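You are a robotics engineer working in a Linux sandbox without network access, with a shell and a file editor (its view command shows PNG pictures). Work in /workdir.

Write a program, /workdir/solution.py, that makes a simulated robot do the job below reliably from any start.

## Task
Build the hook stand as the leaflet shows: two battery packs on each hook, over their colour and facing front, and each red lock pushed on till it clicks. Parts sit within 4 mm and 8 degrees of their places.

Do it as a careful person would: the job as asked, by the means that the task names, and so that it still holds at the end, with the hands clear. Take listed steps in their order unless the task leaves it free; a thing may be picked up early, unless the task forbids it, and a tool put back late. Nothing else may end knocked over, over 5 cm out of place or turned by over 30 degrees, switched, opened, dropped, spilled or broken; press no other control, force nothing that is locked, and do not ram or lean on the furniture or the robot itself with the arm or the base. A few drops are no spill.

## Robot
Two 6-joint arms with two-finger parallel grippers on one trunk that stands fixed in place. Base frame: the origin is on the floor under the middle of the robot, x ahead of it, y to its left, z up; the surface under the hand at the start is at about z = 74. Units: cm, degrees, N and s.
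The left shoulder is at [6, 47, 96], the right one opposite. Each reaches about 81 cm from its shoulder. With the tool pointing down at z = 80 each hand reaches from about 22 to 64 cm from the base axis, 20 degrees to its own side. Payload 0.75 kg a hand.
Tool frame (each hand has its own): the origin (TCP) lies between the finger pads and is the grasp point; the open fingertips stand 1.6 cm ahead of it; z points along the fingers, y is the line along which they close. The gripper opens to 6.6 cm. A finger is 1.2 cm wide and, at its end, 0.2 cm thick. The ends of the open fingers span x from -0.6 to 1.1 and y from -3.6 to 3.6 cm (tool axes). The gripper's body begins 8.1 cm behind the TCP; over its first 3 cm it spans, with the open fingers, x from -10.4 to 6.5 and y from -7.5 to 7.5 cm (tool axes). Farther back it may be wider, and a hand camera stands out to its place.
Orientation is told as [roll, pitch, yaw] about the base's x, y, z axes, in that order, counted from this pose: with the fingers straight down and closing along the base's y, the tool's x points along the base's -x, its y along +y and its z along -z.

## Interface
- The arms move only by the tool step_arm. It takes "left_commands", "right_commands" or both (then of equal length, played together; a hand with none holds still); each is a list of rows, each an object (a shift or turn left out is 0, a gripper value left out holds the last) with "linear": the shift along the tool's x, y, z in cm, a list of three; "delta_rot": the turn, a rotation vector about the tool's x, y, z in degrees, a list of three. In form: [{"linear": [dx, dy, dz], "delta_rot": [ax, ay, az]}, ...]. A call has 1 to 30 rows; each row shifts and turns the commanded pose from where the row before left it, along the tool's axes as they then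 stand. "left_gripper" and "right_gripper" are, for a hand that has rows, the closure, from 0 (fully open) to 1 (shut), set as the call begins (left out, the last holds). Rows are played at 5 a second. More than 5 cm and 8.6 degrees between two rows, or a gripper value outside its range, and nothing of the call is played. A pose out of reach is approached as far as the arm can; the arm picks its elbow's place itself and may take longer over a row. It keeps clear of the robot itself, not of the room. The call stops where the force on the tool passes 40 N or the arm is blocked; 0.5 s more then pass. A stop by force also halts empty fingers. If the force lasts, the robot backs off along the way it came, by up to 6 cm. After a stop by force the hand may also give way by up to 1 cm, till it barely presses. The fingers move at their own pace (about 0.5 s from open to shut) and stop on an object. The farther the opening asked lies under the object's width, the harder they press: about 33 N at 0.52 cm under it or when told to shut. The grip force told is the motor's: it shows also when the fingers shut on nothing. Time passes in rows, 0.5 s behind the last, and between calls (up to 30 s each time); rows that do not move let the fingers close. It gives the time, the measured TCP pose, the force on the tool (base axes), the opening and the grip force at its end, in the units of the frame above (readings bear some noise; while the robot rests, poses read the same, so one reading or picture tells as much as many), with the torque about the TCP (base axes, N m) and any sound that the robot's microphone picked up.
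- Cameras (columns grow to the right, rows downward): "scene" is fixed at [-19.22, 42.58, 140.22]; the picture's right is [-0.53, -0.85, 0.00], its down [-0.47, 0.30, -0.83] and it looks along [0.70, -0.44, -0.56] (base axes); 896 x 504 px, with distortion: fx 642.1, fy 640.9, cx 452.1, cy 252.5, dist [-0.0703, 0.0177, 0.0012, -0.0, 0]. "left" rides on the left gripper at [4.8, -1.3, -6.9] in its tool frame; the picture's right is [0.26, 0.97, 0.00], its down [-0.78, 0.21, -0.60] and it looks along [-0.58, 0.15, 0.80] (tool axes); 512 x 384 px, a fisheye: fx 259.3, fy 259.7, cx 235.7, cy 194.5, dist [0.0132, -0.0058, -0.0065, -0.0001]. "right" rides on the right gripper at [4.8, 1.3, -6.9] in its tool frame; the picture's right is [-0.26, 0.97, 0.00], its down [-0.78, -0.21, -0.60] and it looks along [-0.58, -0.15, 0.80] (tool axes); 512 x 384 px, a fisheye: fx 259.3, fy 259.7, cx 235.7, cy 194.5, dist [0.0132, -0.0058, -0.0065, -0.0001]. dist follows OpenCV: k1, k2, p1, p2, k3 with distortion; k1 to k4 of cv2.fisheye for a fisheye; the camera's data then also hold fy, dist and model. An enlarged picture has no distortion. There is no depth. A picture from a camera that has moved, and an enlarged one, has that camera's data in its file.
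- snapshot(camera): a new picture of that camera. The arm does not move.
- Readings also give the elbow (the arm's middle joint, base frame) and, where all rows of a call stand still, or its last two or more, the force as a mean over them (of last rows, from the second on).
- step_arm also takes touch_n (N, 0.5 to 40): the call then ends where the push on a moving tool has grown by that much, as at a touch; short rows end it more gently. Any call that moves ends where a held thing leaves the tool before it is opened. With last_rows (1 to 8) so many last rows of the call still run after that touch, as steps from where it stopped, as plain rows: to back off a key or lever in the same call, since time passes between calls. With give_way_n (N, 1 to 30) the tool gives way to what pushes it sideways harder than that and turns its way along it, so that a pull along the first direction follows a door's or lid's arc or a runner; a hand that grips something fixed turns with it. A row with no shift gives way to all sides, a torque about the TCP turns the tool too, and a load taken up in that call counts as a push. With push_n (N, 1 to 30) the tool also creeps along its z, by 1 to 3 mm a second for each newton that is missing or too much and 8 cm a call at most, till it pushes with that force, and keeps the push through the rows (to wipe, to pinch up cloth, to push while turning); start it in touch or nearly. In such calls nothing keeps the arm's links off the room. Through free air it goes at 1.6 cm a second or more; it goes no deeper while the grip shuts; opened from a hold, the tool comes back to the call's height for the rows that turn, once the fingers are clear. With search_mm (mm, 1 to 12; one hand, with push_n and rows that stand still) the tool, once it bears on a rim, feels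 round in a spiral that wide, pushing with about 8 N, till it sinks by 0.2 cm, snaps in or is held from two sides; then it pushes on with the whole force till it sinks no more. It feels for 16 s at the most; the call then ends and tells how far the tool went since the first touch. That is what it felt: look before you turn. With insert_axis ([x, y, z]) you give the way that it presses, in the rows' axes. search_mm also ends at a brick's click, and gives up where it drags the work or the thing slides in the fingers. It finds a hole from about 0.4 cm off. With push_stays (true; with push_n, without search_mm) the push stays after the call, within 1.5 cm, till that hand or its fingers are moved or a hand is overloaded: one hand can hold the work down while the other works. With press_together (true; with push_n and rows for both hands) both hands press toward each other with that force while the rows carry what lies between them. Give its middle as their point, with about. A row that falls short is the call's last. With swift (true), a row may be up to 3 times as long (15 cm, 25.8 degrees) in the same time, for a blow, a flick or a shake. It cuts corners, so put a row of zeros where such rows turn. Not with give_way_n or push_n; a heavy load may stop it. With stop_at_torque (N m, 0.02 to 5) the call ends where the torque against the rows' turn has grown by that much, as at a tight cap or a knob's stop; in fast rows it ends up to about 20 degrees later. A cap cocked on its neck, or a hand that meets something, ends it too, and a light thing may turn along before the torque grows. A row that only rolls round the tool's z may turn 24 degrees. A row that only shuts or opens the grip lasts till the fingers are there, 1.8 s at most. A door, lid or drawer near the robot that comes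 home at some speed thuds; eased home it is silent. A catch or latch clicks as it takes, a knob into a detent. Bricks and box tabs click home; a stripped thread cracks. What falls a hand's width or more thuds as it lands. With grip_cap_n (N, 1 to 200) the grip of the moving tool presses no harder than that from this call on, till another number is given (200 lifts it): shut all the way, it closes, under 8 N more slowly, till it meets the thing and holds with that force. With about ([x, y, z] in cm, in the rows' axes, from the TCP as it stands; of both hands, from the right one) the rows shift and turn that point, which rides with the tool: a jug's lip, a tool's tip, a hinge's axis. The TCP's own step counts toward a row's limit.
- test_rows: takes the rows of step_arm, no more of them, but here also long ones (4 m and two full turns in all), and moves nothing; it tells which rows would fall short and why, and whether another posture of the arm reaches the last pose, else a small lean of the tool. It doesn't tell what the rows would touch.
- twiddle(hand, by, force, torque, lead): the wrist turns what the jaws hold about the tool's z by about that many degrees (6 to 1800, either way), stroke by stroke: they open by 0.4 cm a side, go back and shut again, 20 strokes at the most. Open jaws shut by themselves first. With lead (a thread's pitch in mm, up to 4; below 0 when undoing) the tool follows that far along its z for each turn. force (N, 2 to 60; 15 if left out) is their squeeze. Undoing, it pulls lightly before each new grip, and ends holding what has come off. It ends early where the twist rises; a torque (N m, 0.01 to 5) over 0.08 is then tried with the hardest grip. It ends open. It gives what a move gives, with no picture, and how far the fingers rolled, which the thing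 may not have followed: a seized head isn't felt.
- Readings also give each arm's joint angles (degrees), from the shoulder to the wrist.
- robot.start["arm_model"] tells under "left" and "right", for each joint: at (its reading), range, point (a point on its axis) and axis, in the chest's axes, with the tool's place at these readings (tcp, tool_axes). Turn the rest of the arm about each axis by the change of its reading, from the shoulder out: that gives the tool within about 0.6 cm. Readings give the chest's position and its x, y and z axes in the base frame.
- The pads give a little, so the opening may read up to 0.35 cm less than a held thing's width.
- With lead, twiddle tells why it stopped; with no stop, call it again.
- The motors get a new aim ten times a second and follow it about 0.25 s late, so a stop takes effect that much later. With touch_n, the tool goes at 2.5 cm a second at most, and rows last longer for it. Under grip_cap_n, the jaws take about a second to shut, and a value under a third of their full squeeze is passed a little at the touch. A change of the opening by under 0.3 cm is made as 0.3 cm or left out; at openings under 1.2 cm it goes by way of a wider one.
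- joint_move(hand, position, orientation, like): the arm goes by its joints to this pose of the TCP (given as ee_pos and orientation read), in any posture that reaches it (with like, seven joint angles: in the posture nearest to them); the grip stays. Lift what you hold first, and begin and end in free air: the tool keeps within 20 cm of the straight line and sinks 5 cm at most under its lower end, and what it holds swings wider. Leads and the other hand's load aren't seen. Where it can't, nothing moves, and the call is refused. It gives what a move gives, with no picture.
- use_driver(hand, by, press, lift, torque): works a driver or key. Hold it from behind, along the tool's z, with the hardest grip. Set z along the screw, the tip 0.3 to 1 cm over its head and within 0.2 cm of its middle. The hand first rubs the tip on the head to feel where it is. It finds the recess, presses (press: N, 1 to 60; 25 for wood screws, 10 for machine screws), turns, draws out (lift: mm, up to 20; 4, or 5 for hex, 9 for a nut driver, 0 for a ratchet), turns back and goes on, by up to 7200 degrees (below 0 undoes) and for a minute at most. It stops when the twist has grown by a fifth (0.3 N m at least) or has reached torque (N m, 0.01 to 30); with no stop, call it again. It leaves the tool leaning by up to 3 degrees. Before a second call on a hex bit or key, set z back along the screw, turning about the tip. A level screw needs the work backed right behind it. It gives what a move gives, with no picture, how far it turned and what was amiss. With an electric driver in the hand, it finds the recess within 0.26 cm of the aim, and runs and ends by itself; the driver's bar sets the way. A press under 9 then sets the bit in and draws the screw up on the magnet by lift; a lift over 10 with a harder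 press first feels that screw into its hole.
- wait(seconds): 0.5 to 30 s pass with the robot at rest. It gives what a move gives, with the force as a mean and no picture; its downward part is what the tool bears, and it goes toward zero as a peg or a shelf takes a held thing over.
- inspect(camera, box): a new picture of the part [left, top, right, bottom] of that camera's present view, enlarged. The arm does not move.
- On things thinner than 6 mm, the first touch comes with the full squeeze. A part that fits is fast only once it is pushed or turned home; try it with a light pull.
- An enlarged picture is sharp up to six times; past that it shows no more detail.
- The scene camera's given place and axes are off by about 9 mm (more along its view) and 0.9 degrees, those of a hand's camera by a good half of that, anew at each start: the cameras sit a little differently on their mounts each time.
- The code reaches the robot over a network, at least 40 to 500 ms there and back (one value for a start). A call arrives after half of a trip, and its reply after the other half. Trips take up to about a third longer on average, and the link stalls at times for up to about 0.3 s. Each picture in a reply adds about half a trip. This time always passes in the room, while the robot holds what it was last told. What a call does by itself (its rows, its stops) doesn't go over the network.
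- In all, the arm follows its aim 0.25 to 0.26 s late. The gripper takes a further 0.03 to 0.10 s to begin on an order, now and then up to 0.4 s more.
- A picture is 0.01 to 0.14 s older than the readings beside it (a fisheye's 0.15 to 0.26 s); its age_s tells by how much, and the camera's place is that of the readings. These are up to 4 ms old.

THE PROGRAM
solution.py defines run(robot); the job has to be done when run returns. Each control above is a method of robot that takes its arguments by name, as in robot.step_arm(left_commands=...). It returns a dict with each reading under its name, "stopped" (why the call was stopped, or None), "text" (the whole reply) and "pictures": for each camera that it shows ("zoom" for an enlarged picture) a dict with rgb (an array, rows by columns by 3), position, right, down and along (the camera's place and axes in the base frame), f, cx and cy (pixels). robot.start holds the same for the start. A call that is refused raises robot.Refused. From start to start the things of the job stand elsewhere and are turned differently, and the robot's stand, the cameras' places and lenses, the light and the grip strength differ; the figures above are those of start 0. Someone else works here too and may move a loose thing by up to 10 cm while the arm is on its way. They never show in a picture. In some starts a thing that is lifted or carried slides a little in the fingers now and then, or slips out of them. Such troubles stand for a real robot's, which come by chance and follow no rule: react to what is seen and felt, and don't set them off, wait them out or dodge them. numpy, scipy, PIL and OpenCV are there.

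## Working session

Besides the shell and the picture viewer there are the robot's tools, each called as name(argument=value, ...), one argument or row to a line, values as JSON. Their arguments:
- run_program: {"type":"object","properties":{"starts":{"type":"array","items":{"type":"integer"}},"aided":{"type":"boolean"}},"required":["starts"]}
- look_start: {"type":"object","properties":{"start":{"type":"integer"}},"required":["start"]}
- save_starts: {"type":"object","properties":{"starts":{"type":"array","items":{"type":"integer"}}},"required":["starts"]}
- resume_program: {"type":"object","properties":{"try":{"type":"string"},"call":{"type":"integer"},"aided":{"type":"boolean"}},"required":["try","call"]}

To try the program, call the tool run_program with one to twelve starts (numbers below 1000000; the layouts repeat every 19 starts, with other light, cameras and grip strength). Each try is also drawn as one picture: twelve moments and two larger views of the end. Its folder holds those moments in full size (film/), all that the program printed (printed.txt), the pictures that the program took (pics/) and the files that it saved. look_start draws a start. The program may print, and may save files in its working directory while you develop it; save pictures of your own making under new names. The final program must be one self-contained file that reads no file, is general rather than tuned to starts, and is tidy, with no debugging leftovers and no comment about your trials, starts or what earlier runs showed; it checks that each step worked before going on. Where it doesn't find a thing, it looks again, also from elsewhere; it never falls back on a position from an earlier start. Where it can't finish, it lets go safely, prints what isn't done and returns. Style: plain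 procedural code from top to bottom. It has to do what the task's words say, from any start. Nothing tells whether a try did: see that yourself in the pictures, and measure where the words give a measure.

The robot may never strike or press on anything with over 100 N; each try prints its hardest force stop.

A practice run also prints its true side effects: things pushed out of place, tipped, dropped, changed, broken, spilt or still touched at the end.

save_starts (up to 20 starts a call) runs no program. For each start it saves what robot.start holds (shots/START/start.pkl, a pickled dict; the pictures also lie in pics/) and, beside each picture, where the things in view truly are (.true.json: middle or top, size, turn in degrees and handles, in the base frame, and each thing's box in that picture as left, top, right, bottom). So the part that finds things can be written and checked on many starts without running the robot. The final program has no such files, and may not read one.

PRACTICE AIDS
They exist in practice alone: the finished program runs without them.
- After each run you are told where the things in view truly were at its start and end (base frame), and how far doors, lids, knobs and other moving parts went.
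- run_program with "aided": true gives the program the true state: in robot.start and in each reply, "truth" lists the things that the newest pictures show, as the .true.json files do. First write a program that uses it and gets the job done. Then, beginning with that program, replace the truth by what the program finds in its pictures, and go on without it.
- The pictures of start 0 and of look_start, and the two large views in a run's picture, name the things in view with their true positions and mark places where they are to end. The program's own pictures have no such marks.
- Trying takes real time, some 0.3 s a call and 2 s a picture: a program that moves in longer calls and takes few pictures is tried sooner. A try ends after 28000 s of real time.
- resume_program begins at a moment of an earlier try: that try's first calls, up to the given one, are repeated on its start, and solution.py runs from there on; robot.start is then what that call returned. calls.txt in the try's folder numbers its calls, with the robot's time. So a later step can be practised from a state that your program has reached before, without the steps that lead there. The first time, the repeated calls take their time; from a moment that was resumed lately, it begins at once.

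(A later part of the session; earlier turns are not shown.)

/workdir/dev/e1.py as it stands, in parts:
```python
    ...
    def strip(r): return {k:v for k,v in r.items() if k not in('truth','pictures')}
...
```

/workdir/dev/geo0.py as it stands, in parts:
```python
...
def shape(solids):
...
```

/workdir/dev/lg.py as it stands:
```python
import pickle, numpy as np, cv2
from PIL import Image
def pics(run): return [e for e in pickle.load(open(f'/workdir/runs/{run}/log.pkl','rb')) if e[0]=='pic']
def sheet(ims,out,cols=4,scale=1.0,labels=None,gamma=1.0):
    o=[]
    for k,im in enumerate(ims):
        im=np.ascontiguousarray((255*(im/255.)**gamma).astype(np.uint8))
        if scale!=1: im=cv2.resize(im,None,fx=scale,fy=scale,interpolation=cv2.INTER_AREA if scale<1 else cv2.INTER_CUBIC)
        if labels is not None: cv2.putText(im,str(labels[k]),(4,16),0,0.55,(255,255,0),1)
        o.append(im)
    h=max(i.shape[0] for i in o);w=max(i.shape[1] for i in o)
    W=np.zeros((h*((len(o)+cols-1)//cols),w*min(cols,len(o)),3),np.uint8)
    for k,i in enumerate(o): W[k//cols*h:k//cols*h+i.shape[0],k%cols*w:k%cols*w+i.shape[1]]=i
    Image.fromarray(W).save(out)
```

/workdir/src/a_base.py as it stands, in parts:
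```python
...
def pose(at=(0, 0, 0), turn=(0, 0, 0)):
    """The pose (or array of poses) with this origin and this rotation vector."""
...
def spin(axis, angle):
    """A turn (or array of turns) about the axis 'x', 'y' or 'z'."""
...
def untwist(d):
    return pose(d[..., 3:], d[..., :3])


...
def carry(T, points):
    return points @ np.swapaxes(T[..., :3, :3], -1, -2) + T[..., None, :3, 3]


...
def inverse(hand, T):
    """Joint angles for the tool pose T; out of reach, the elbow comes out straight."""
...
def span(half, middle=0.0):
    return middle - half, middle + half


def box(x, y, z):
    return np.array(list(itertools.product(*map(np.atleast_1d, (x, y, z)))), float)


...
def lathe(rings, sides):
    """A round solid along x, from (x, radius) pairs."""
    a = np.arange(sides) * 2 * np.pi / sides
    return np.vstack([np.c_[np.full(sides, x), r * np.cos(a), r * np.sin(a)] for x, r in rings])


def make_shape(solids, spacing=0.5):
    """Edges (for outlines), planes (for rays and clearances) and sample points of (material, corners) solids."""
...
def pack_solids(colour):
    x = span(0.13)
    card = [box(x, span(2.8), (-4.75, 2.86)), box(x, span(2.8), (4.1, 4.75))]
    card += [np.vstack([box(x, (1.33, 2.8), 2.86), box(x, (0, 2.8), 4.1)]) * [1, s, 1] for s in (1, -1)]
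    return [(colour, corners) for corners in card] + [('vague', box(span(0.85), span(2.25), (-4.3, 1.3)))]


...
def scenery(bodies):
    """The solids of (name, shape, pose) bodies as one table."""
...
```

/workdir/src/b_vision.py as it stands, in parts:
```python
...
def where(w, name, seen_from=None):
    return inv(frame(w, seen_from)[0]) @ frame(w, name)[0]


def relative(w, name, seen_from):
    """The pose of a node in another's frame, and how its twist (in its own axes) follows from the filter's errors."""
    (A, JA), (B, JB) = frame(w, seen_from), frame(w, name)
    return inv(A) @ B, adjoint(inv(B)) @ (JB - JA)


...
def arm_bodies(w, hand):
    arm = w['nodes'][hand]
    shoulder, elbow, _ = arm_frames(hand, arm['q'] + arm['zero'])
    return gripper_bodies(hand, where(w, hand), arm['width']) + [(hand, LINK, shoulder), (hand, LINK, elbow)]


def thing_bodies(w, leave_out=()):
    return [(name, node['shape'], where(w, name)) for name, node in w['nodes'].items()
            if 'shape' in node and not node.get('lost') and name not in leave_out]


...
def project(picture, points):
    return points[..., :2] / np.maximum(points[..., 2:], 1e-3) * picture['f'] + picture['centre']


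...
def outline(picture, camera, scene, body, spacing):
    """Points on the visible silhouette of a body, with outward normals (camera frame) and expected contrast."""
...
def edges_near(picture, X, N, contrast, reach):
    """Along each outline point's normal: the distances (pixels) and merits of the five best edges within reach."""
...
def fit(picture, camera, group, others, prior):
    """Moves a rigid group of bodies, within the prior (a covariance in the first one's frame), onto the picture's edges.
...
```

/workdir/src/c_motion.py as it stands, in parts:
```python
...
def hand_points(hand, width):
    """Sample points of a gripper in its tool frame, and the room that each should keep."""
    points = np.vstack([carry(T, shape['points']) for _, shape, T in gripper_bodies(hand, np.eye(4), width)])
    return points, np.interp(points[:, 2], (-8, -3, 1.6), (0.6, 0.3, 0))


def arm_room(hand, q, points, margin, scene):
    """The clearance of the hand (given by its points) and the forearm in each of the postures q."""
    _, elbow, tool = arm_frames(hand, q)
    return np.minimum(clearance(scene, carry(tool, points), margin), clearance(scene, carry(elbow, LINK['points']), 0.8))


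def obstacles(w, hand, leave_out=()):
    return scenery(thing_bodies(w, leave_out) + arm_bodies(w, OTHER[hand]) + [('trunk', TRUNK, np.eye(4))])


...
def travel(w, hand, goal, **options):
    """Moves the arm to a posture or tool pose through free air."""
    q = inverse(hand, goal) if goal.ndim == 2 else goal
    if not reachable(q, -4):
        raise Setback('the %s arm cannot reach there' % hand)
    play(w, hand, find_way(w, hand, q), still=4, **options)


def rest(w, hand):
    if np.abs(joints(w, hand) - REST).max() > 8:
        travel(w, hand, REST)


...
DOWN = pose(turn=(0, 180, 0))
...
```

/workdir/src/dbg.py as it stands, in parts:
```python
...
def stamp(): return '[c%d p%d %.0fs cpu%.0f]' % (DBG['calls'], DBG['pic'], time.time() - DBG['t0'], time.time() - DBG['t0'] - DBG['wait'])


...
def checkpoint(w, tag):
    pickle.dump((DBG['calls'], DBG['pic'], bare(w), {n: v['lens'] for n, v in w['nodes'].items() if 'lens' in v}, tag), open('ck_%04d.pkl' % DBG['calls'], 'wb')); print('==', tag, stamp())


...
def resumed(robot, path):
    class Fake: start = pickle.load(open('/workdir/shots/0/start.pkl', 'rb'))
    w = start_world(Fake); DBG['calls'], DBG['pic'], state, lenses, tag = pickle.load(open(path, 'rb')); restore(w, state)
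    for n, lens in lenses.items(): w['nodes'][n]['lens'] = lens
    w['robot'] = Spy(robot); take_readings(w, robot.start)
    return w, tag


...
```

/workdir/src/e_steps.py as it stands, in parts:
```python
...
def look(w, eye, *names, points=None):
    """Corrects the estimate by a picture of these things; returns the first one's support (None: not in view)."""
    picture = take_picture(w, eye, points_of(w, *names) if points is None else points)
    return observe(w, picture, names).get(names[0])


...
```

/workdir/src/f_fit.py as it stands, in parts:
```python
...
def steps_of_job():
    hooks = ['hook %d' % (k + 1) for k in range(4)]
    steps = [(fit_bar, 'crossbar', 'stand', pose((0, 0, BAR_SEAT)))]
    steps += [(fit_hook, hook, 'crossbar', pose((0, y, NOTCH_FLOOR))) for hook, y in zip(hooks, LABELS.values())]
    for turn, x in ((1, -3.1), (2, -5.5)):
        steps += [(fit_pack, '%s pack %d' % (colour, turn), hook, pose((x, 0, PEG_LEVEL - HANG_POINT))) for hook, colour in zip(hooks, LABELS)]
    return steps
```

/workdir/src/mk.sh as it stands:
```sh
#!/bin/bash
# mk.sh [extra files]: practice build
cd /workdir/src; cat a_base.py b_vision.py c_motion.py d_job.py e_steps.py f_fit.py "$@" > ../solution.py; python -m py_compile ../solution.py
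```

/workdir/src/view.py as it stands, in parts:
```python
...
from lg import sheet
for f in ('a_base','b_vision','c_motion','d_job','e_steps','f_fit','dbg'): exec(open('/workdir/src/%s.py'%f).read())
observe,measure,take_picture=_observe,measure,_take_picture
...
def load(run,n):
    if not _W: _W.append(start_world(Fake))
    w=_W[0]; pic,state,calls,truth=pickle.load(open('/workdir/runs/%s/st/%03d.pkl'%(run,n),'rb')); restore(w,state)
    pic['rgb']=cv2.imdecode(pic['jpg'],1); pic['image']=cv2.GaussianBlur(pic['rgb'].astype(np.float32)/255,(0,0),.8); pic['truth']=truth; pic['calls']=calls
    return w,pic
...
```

View /tmp/a.png

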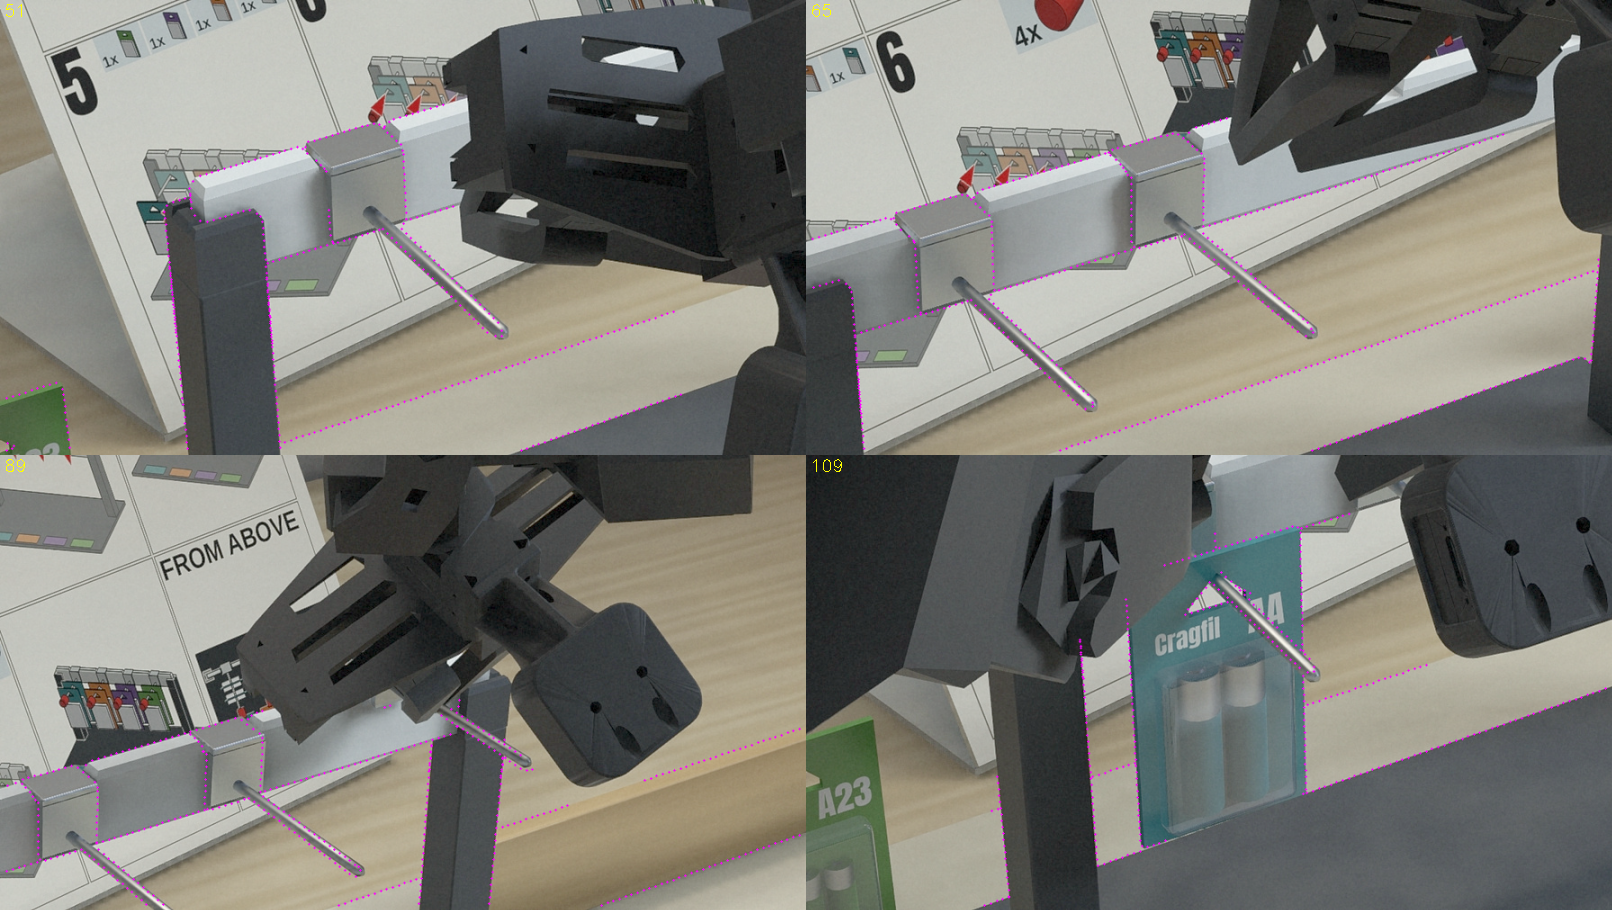

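```bash
cd /workdir; cat > src/refine.py <<'E'
"""refine.py kind run... : Gauss-Newton refinement of shape parameters from saved pictures"""
import sys; sys.path.insert(0,'/workdir/src')
from view import *
import glob
def hook(p):
    y=span(p['w']); peg=lathe([(p['tip'],p['rt']),(p['tip']+.3,p['r']),(-.7,p['r'])],12)+[0,0,p['lev']]; peg[:,2]+=p['slope']*(-peg[:,0]-.8)/8
    return [('steel',c) for c in (box((p['f0'],-.55),y,(p['fz'],.1)),box((.53,p['b1']),y,(p['bz'],.1)),box((p['f0'],p['b1']),y,(0,p['top'])),peg)]
def pack(p,colour='teal'):
    x=span(p['t']); W=p['w']
    card=[box(x,span(W),(-p['h'],p['base'])),box(x,span(W),(p['apex'],p['h']))]+[np.vstack([box(x,(p['hw'],W),p['base']),box(x,(0,W),p['apex'])])*[1,s,1] for s in (1,-1)]
    return [(colour,c) for c in card]+[('vague',box(span(.85),span(2.25),(-4.3,1.3)))]
def lock(p): return [('red',lathe([(-p['l'],p['r']-p['c0']),(p['c0']-p['l'],p['r']),(p['l']-p['c1'],p['r']),(p['l'],p['r']-p['c1'])],20))]
M={'hook':(hook,dict(w=1.19,tip=-8.9,rt=.08,r=.2,lev=-1.45,slope=0,f0=-.86,fz=-2.35,b1=.82,bz=-1.8,top=.26)),
   'pack':(pack,dict(t=.13,w=2.8,h=4.75,base=2.86,apex=4.1,hw=1.33)),'lock':(lock,dict(l=.98,r=.9,c0=.12,c1=.12))}
kind=sys.argv[1]; f,p=M[kind]; keys=list(p); p0=dict(p); data=[]
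for run in sys.argv[2:]:
    for n in range(10,len(glob.glob('/workdir/runs/%s/st/*'%run))+1):
        try: w,pic=load(run,n)
        except Exception: continue
        cam=where(w,pic['camera']); names=[b[0] for b in thing_bodies(w) if kind in b[0]]
        sel=[]
        for b in thing_bodies(w):
            if b[0] in names:
                c=carry(inv(cam)@b[2],b[1]['points'].mean(0)[None]); at=project(pic,c)[0]
                if c[0,2]>3 and pic['f']/c[0,2]>25 and (at>0).all() and (at<pic['image'].shape[1::-1]).all(): sel.append(b[0])
        if not sel: continue
        observe(w,pic); B=thing_bodies(w)+arm_bodies(w,'left')+arm_bodies(w,'right'); cam=where(w,pic['camera']); pic['image']=pic['image'].astype(np.float16)
        for name in sel:
            _,H=relative(w,name,pic['camera']); data.append([pic,cam,name,where(w,name),[b for b in B if b[0]!=name],H@w['P']@H.T])
print(len(data),'views')
for it in range(3):
    A=np.eye(len(keys))/.1**2; g=-A@np.array([p[k]-p0[k] for k in keys]); cache={}; sup=[]
    for d in data:
        pic,cam,name,T,others,P=d; col=(name.split()[0],) if kind=='pack' else (); pic=dict(pic,image=pic['image'].astype(np.float32))
        if col not in cache: cache[col]=[make_shape(f(p,*col))]+[make_shape(f(dict(p,**{k:p[k]+.02}),*col)) for k in keys]
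        S=cache[col]; P=P+np.diag([.5,.5,.5,.05,.05,.05])**2
        r=fit(pic,cam,[(name,S[0],T)],others,P)
        if not r or r['support']<.6: continue
        sup.append(r['support']); T=T@untwist(r['twist']); sc=scenery([(name,S[0],T)]+others); o=outline(pic,cam,sc,(name,S[0],T),5)
        if not o: continue
        X,N,c=o; dist,merit=edges_near(pic,X,N,c,5); m=merit*np.exp(-.5*(dist/1.5)**2); wt=m.sum(1)/(m.sum(1)+.15); res=(m*dist).sum(1)/(m.sum(1)+1e-9)
        Mx=inv(T)@cam; sc_=(pic['f']/X[:,2]/norm(N[:,:2],axis=1)); gr=(N*sc_[:,None])@Mx[:3,:3].T; J=np.c_[np.radians(np.cross(carry(Mx,X),gr)),gr]; D=[]
        for s in S[1:]:
            o2=outline(pic,cam,scenery([(name,s,T)]+others),(name,s,T),3); k=(norm(X[:,None]-o2[0],axis=2)+.5*norm(N[:,None]-o2[1],axis=2)).argmin(1)
            dd=((o2[0][k]-X)*N).sum(1)/.02; wt=wt*(np.abs(dd)<1.6); D.append(dd*sc_)
        F=np.c_[np.array(D).T,J]; Hh=(F.T*wt/9)@F; b=(F.T*wt/9)@res; n=len(keys); Hh[n:,n:]+=inv(P); b[n:]-=inv(P)@r['twist']
        K=Hh[:n,n:]@inv(Hh[n:,n:]); A+=Hh[:n,:n]-K@Hh[n:,:n]; g+=b[:n]-K@b[n:]
    dx=solve(A,g); sd=np.sqrt(np.diag(inv(A))); p={k:p[k]+x for k,x in zip(keys,dx)}
    print(np.mean(sup).round(3),' '.join('%s=%.3f(%.3f)'%(k,p[k],s) for k,s in zip(keys,sd)))
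E
(python src/refine.py hook 015_start0 & python src/refine.py pack 015_start0; wait)
```

```text
13 views
0.973 t=0.124(0.002) w=2.801(0.008) h=4.747(0.024) base=2.883(0.028) apex=4.110(0.033) hw=1.318(0.057)
0.976 t=0.124(0.002) w=2.801(0.007) h=4.746(0.021) base=2.884(0.027) apex=4.109(0.030) hw=1.320(0.054)
0.976 t=0.124(0.002) w=2.802(0.007) h=4.745(0.021) base=2.883(0.027) apex=4.109(0.030) hw=1.319(0.054)
90 views
0.792 w=1.199(0.003) tip=-8.931(0.025) rt=0.096(0.021) r=0.201(0.001) lev=-1.527(0.011) slope=0.126(0.018) f0=-0.863(0.008) fz=-2.325(0.011) b1=0.814(0.008) bz=-1.868(0.028) top=0.258(0.010)
0.808 w=1.203(0.003) tip=-8.961(0.024) rt=0.112(0.018) r=0.202(0.001) lev=-1.556(0.011) slope=0.171(0.018) f0=-0.865(0.008) fz=-2.312(0.011) b1=0.809(0.008) bz=-1.888(0.024) top=0.262(0.009)
0.81 w=1.204(0.003) tip=-8.976(0.022) rt=0.131(0.017) r=0.203(0.001) lev=-1.563(0.010) slope=0.188(0.018) f0=-0.867(0.008) fz=-2.303(0.011) b1=0.806(0.008) bz=-1.891(0.023) top=0.267(0.009)
```

```bash
cd /workdir/src; python - <<'E'
s=open('a_base.py').read()
s=s.replace("""    x = span(0.13)
    card = [box(x, span(2.8), (-4.75, 2.86)), box(x, span(2.8), (4.1, 4.75))]
    card += [np.vstack([box(x, (1.33, 2.8), 2.86), box(x, (0, 2.8), 4.1)]) * [1, s, 1] for s in (1, -1)]""","""    x = span(0.125)
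    card = [box(x, span(2.8), (-4.75, 2.88)), box(x, span(2.8), (4.11, 4.75))]
    card += [np.vstack([box(x, (1.32, 2.8), 2.88), box(x, (0, 2.8), 4.11)]) * [1, s, 1] for s in (1, -1)]""")
open('a_base.py','w').write(s)
E
cat > x_d.py <<'E'


def run(robot):
    w, tag = resumed(robot, open('/workdir/src/resume.txt').read().strip()); todo = steps_of_job()
    todo = todo[(['survey'] + [s[1] for s in todo]).index(tag):]
    rest(w, 'left')
    for at, heading, tilt, roll in (((-4.5, -11.1, 15.7), 80, 80, 0), ((-4.5, -11.1, 15.7), 55, 70, 180), ((-4.5, -11.1, 15.7), 0, 75, 180), ((-13.5, -25, 1), -20, 30, 0), ((-13.5, -25, 1), 40, 50, 180)):
        T = where(w, 'kit') @ pose(at) @ spin('z', heading) @ spin('y', -tilt) @ DOWN @ spin('z', roll) @ pose((-3.5, 0, -11))
        try:
            if arm_room('right', inverse('right', T)[None], *hand_points('right', 2.1), obstacles(w, 'right'))[0] < .5: print('no room'); continue
            travel(w, 'right', T); look(w, 'right', 'hook 4', 'stand'); look(w, 'right', 'hook 4' if at[2] > 5 else 'lock 1'); print(stamp())
        except Setback as e: print(e)
    for fit_it, name, base, goal in todo:
        fit_it(w, name, base, goal); checkpoint(w, name)
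E
ls ../runs/015_start0/ck*; echo /workdir/runs/015_start0/ck_0281.pkl > resume.txt; ./mk.sh dbg.py x_d.py; tail -2 ../runs/015_start0/calls.txt
```

```text
../runs/015_start0/ck_0027.pkl
../runs/015_start0/ck_0078.pkl
../runs/015_start0/ck_0116.pkl
../runs/015_start0/ck_0150.pkl
../runs/015_start0/ck_0186.pkl
../runs/015_start0/ck_0218.pkl
../runs/015_start0/ck_0251.pkl
../runs/015_start0/ck_0281.pkl
280 423.4 s inspect
281 423.8 s inspect
```

resume_program(
  try="015_start0",
  call=281,
)

```text
start 0: the program ran to its end; ended at 901 s after 281 calls; force stops 0; side effects: none; picture: runs/016_start0/film.png
truly, at the start (base frame, cm): notched crossbar middle [35.8, -5.0, 76.3], turned -90.0 degrees; display hook middle [55.3, -27.2, 79.5], turned -90.0 degrees; battery pack middle [59.3, 34.5, 79.5], turned -90.0 degrees; battery pack middle [48.3, 17.3, 79.5], turned -90.0 degrees; display hook middle [55.3, -33.0, 79.5], turned -90.0 degrees; battery pack middle [59.3, 25.9, 79.5], turned -90.0 degrees; battery pack middle [37.3, 34.5, 79.5], turned -90.0 degrees; display hook middle [55.3, -38.8, 79.5], turned -90.0 degrees; battery pack middle [48.3, 25.9, 79.5], turned -90.0 degrees; battery pack middle [37.3, 17.3, 79.5], turned -90.0 degrees; display hook middle [55.3, -44.6, 79.5], turned -90.0 degrees; battery pack middle [59.3, 17.3, 79.5], turned -90.0 degrees; battery pack middle [48.3, 34.5, 79.5], turned -90.0 degrees; stop lock middle [42.3, -27.2, 75.7], turned -90.0 degrees; stop lock middle [42.3, -33.0, 75.7], turned -90.0 degrees; stop lock middle [42.3, -38.8, 75.7], turned -90.0 degrees
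truly, at the end (base frame, cm): notched crossbar middle [55.3, -4.9, 90.9], turned -90.0 degrees; display hook middle [51.2, 6.1, 90.9], turned -90.0 degrees; battery pack middle [50.0, 6.1, 86.4], turned -90.0 degrees; battery pack middle [52.3, 6.1, 86.4], turned -90.0 degrees; display hook middle [51.2, -1.2, 90.9], turned -90.0 degrees; battery pack middle [49.8, -1.2, 86.4], turned -90.0 degrees; battery pack middle [52.3, -1.2, 86.4], turned -90.0 degrees; display hook middle [51.2, -8.6, 90.9], turned -90.0 degrees; battery pack middle [49.9, -8.6, 86.4], turned -90.0 degrees; battery pack middle [52.3, -8.6, 86.4], turned -90.0 degrees; display hook middle [51.2, -16.0, 90.9], turned -90.0 degrees; battery pack middle [49.9, -16.0, 86.4], turned -90.0 degrees; battery pack middle [52.5, -16.0, 86.4], turned -90.0 degrees; stop lock middle [42.3, -27.2, 75.7], turned -90.0 degrees; stop lock middle [42.3, -33.0, 75.7], turned -90.0 degrees; hook stand middle [51.3, -5.0, 83.1], turned -90.0 degrees
0] > r pt[0,0,0] z[1,0,-0.3] y[0,1,0] @[38,8,85] width 6.58 [c348 p156 295s cpu219]
plan green pack 1 7.3 l pt[0,-1.8,2.8] z[0,-0.5,-0.9] y[1,0,0] > r pt[0,0,0] z[1,0,-0.3] y[0,1,0] @[38,8,85] width 0.20 [c360 p160 310s cpu220]
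plan green pack 1 1.5 r pt[0,0,0] z[1,0,-0.3] y[0,1,0] width 5.54 [c375 p165 329s cpu221]
lined [0.   0.03 0.04]
entered True [ 0.03 -0.06 -0.02]
  step 3 True [-0.01  0.08 -0.02]
  step 4 True [ 0.14 -0.07  0.08]
final [-0.27  0.04  0.07  0.13 -0.03 -0.03]
== green pack 1 [c397 p177 351s cpu224]
plan teal pack 2 0.3 l pt[0,0,3.4] z[0.5,0,-0.9] y[0,1,0] width 2.01 [c397 p177 351s cpu224]
plan teal pack 2 0.0 l pt[0,0,3.4] z[0.5,0,-0.9] y[0,1,0] width 5.58 [c409 p181 364s cpu225]
lined [-0.04 -0.03  0.01]
entered True [0.07 0.08 0.07]
  step 3 False [ 0.14 -0.15  0.04]
  step 4 True [ 0.09 -0.04 -0.02]
final [-0.32  0.13  0.2   0.08 -0.03 -0.12]
== teal pack 2 [c429 p193 386s cpu228]
plan orange pack 2 1.9 l pt[0,0,3.4] z[0.7,0,-0.7] y[0,1,0] width 6.56 [c429 p193 387s cpu228]
plan orange pack 2 1.4 l pt[0,0,3.4] z[0.7,0,-0.7] y[0,1,0] width 5.56 [c439 p197 397s cpu229]
lined [-0.05  0.01 -0.08]
entered True [-0.01  0.1  -0.08]
  step 3 True [ 0.02  0.06 -0.12]
  step 4 True [-0.06  0.05 -0.13]
final [-0.46  0.24 -0.55 -0.09 -0.05 -0.1 ]
== orange pack 2 [c460 p209 420s cpu231]
plan purple pack 2 6.8 l pt[0,0,3.4] z[-0.3,0,-1] y[0,1,0] > r pt[0,0,-1.7] z[1,0,-0.3] y[0,1,0] @[32,7,85] width 6.56 [c460 p209 421s cpu232]
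plan purple pack 2 6.7 l pt[0,0,3.4] z[-0.3,0,-1] y[0,1,0] > r pt[0,0,-1.7] z[1,0,-0.3] y[0,1,0] @[32,7,85] width 5.58 [c471 p213 432s cpu233]
plan purple pack 2 2.0 r pt[0,0,-1.7] z[1,0,-0.3] y[0,1,0] width 5.54 [c486 p218 451s cpu234]
lined [-0.04  0.06  0.02]
entered True [-0.05  0.1  -0.11]
  step 3 True [-0.01 -0.1   0.01]
  step 4 True [-0.01 -0.11  0.06]
final [-0.52  0.43 -0.25 -0.06 -0.04 -0.03]
== purple pack 2 [c511 p230 478s cpu237]
plan green pack 2 7.4 l pt[0,-1.8,2.8] z[0,-0.5,-0.9] y[1,0,0] > r pt[0,0,0] z[1,0,-0.3] y[0,1,0] @[38,8,85] width 6.58 [c511 p230 479s cpu238]
plan green pack 2 7.5 l pt[0,-1.8,2.8] z[0,-0.5,-0.9] y[1,0,0] > r pt[0,0,0] z[1,0,-0.3] y[0,1,0] @[38,8,85] width 0.19 [c523 p234 493s cpu239]
plan green pack 2 2.1 r pt[0,0,0] z[1,0,-0.3] y[0,1,0] width 5.56 [c538 p239 516s cpu240]
lined [0.03 0.05 0.05]
entered True [ 0.01  0.01 -0.01]
  step 3 True [-0.01 -0.07 -0.05]
  step 4 True [-0.04  0.14  0.08]
final [-0.21  0.44 -0.2  -0.07  0.01  0.02]
== green pack 2 [c562 p251 539s cpu243]
```

```bash
cd /workdir; head -12 runs/016_start0/printed.txt | cut -c1-150; python src/view.py 016_start0 fit 1 3 127 129 131 133 135 | cut -c1-200
```

```text
[c285 p127 217s cpu211]
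[c289 p129 221s cpu211]
[c293 p131 227s cpu212]
[c297 p133 231s cpu212]
[c300 p135 235s cpu212]
plan purple pack 1 6.7 l pt[0,0,3.4] z[-0.5,0,-0.9] y[0,1,0] > r pt[0,0,0] z[1,0,-0.3] y[0,1,0] @[32,6,85] width 6.56 [c300 p135 236s cpu214]
plan purple pack 1 6.6 l pt[0,0,3.4] z[-0.5,0,-0.9] y[0,1,0] > r pt[0,0,0] z[1,0,-0.3] y[0,1,0] @[32,6,85] width 5.58 [c312 p139 248s cpu215]
plan purple pack 1 1.8 r pt[0,0,0] z[1,0,-0.3] y[0,1,0] width 5.56 [c327 p144 269s cpu215]
lined [ 0.06 -0.06  0.01]
entered True [0.05 0.02 0.1 ]
  step 3 True [ 0.08 -0.1  -0.  ]
  step 4 True [ 0.01 -0.06  0.07]
127 kit 34 0.94 (0.1,0.02); stand 95 0.95 (0.1,0.01); crossbar 60 0.85 (0.1,0.04); hook1 16 0.72 (0.2,0.01); hook2 31 0.68 (0.1,0.02); hook3 57 0.80 (0.1,0.05); hook4 93 0.68 (0.6,0.04); orange1 32 0.
129 kit 38 0.96 (0.0,0.01); stand 92 0.96 (0.1,0.02); crossbar 76 0.82 (0.1,0.04); hook2 34 0.60 (0.1,0.02); hook3 66 0.64 (0.7,0.06); hook4 99 0.57 (0.1,0.07); orange1 47 0.92 (0.2,0.03)
131 stand 57 0.81 (0.0,0.02); crossbar 89 0.90 (0.0,0.03); hook4 98 0.61 (0.8,0.07)
133 lock1 71 0.94 (1.2,0.02)
135 stand 48 0.96 (0.1,0.03); lock1 47 0.96 (1.2,0.04)
```

View /tmp/a.png

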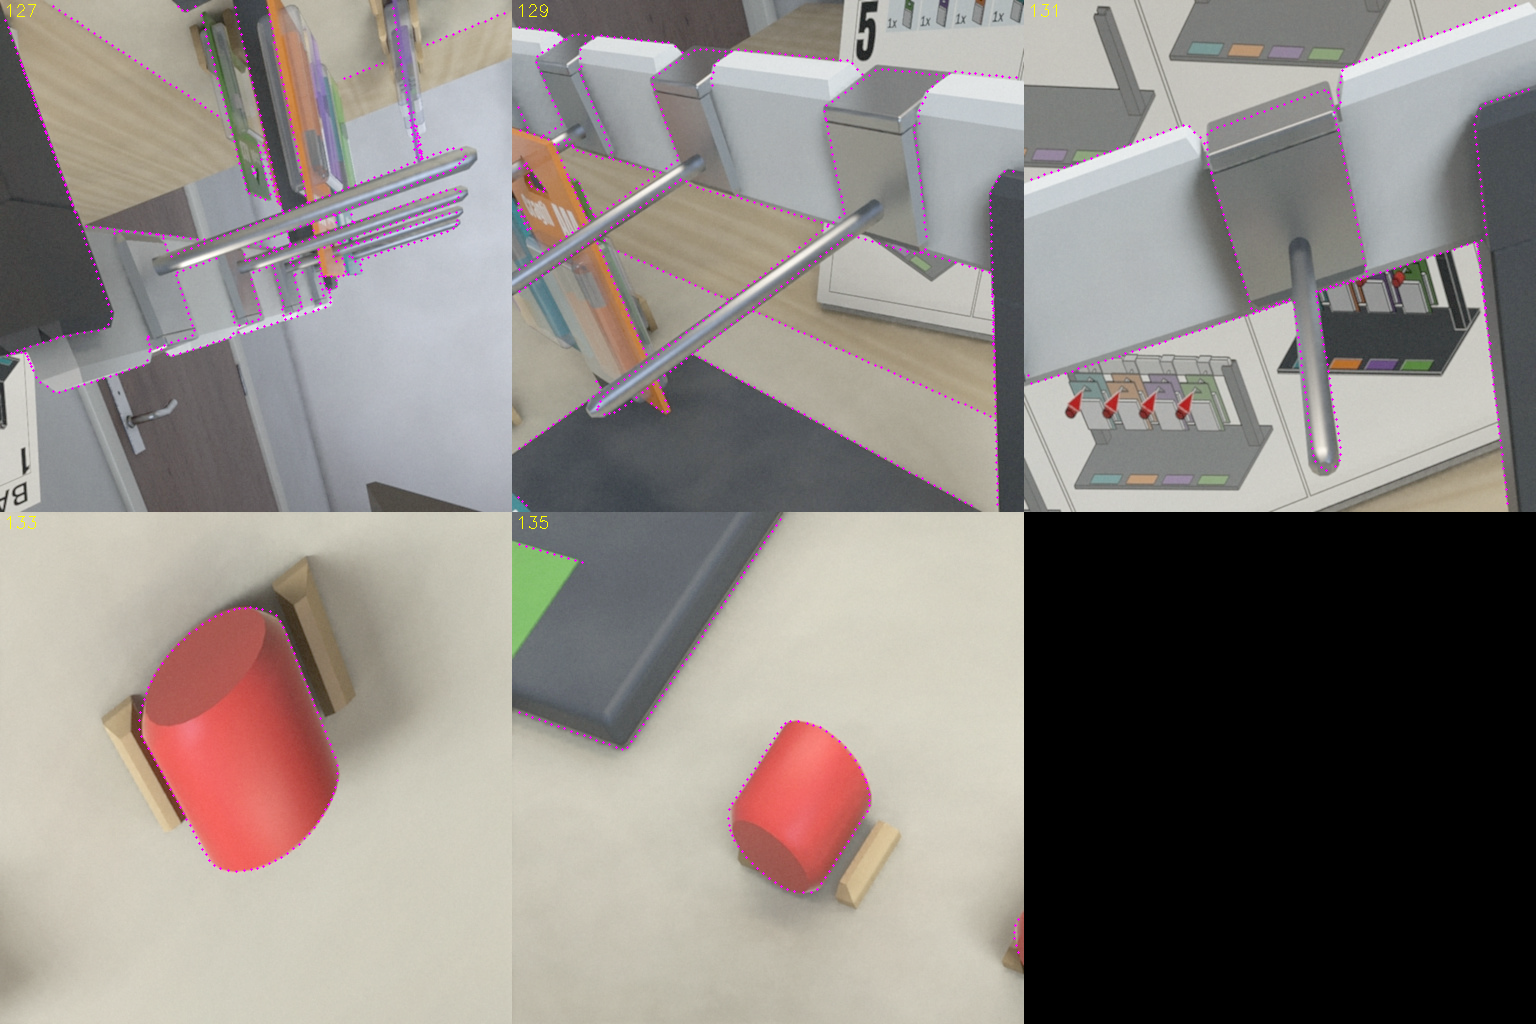

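```bash
cd /workdir; ls; ls src runs; wc -l src/*.py; cat src/mk.sh
```

```text
__pycache__
dev
mont.py
pics
runs
shots
solution.py
src
start0
runs:
002_start11
003_start11
004_start17
005_start0
005_start11
005_start15
005_start7
006_start14
006_start17
006_start2
007_start18
007_start5
008_start0
008_start18
009_start0
010_start0
010_start11
011_start0
012_start0
013_start0
014_start0
015_start0
016_start0

src:
a_base.py
b_vision.py
c_motion.py
count.txt
crop.py
d_job.py
dbg.py
e_steps.py
f_fit.py
mk.sh
refine.py
resume.txt
view.py
x_a.py
x_b.py
x_c.py
x_d.py
  298 src/a_base.py
  302 src/b_vision.py
  363 src/c_motion.py
    6 src/crop.py
   80 src/d_job.py
  106 src/dbg.py
  167 src/e_steps.py
  114 src/f_fit.py
   49 src/refine.py
   36 src/view.py
    9 src/x_a.py
   10 src/x_b.py
   23 src/x_c.py
   14 src/x_d.py
 1577 total
#!/bin/bash
# mk.sh [extra files]: practice build
cd /workdir/src; cat a_base.py b_vision.py c_motion.py d_job.py e_steps.py f_fit.py "$@" > ../solution.py; python -m py_compile ../solution.py
```

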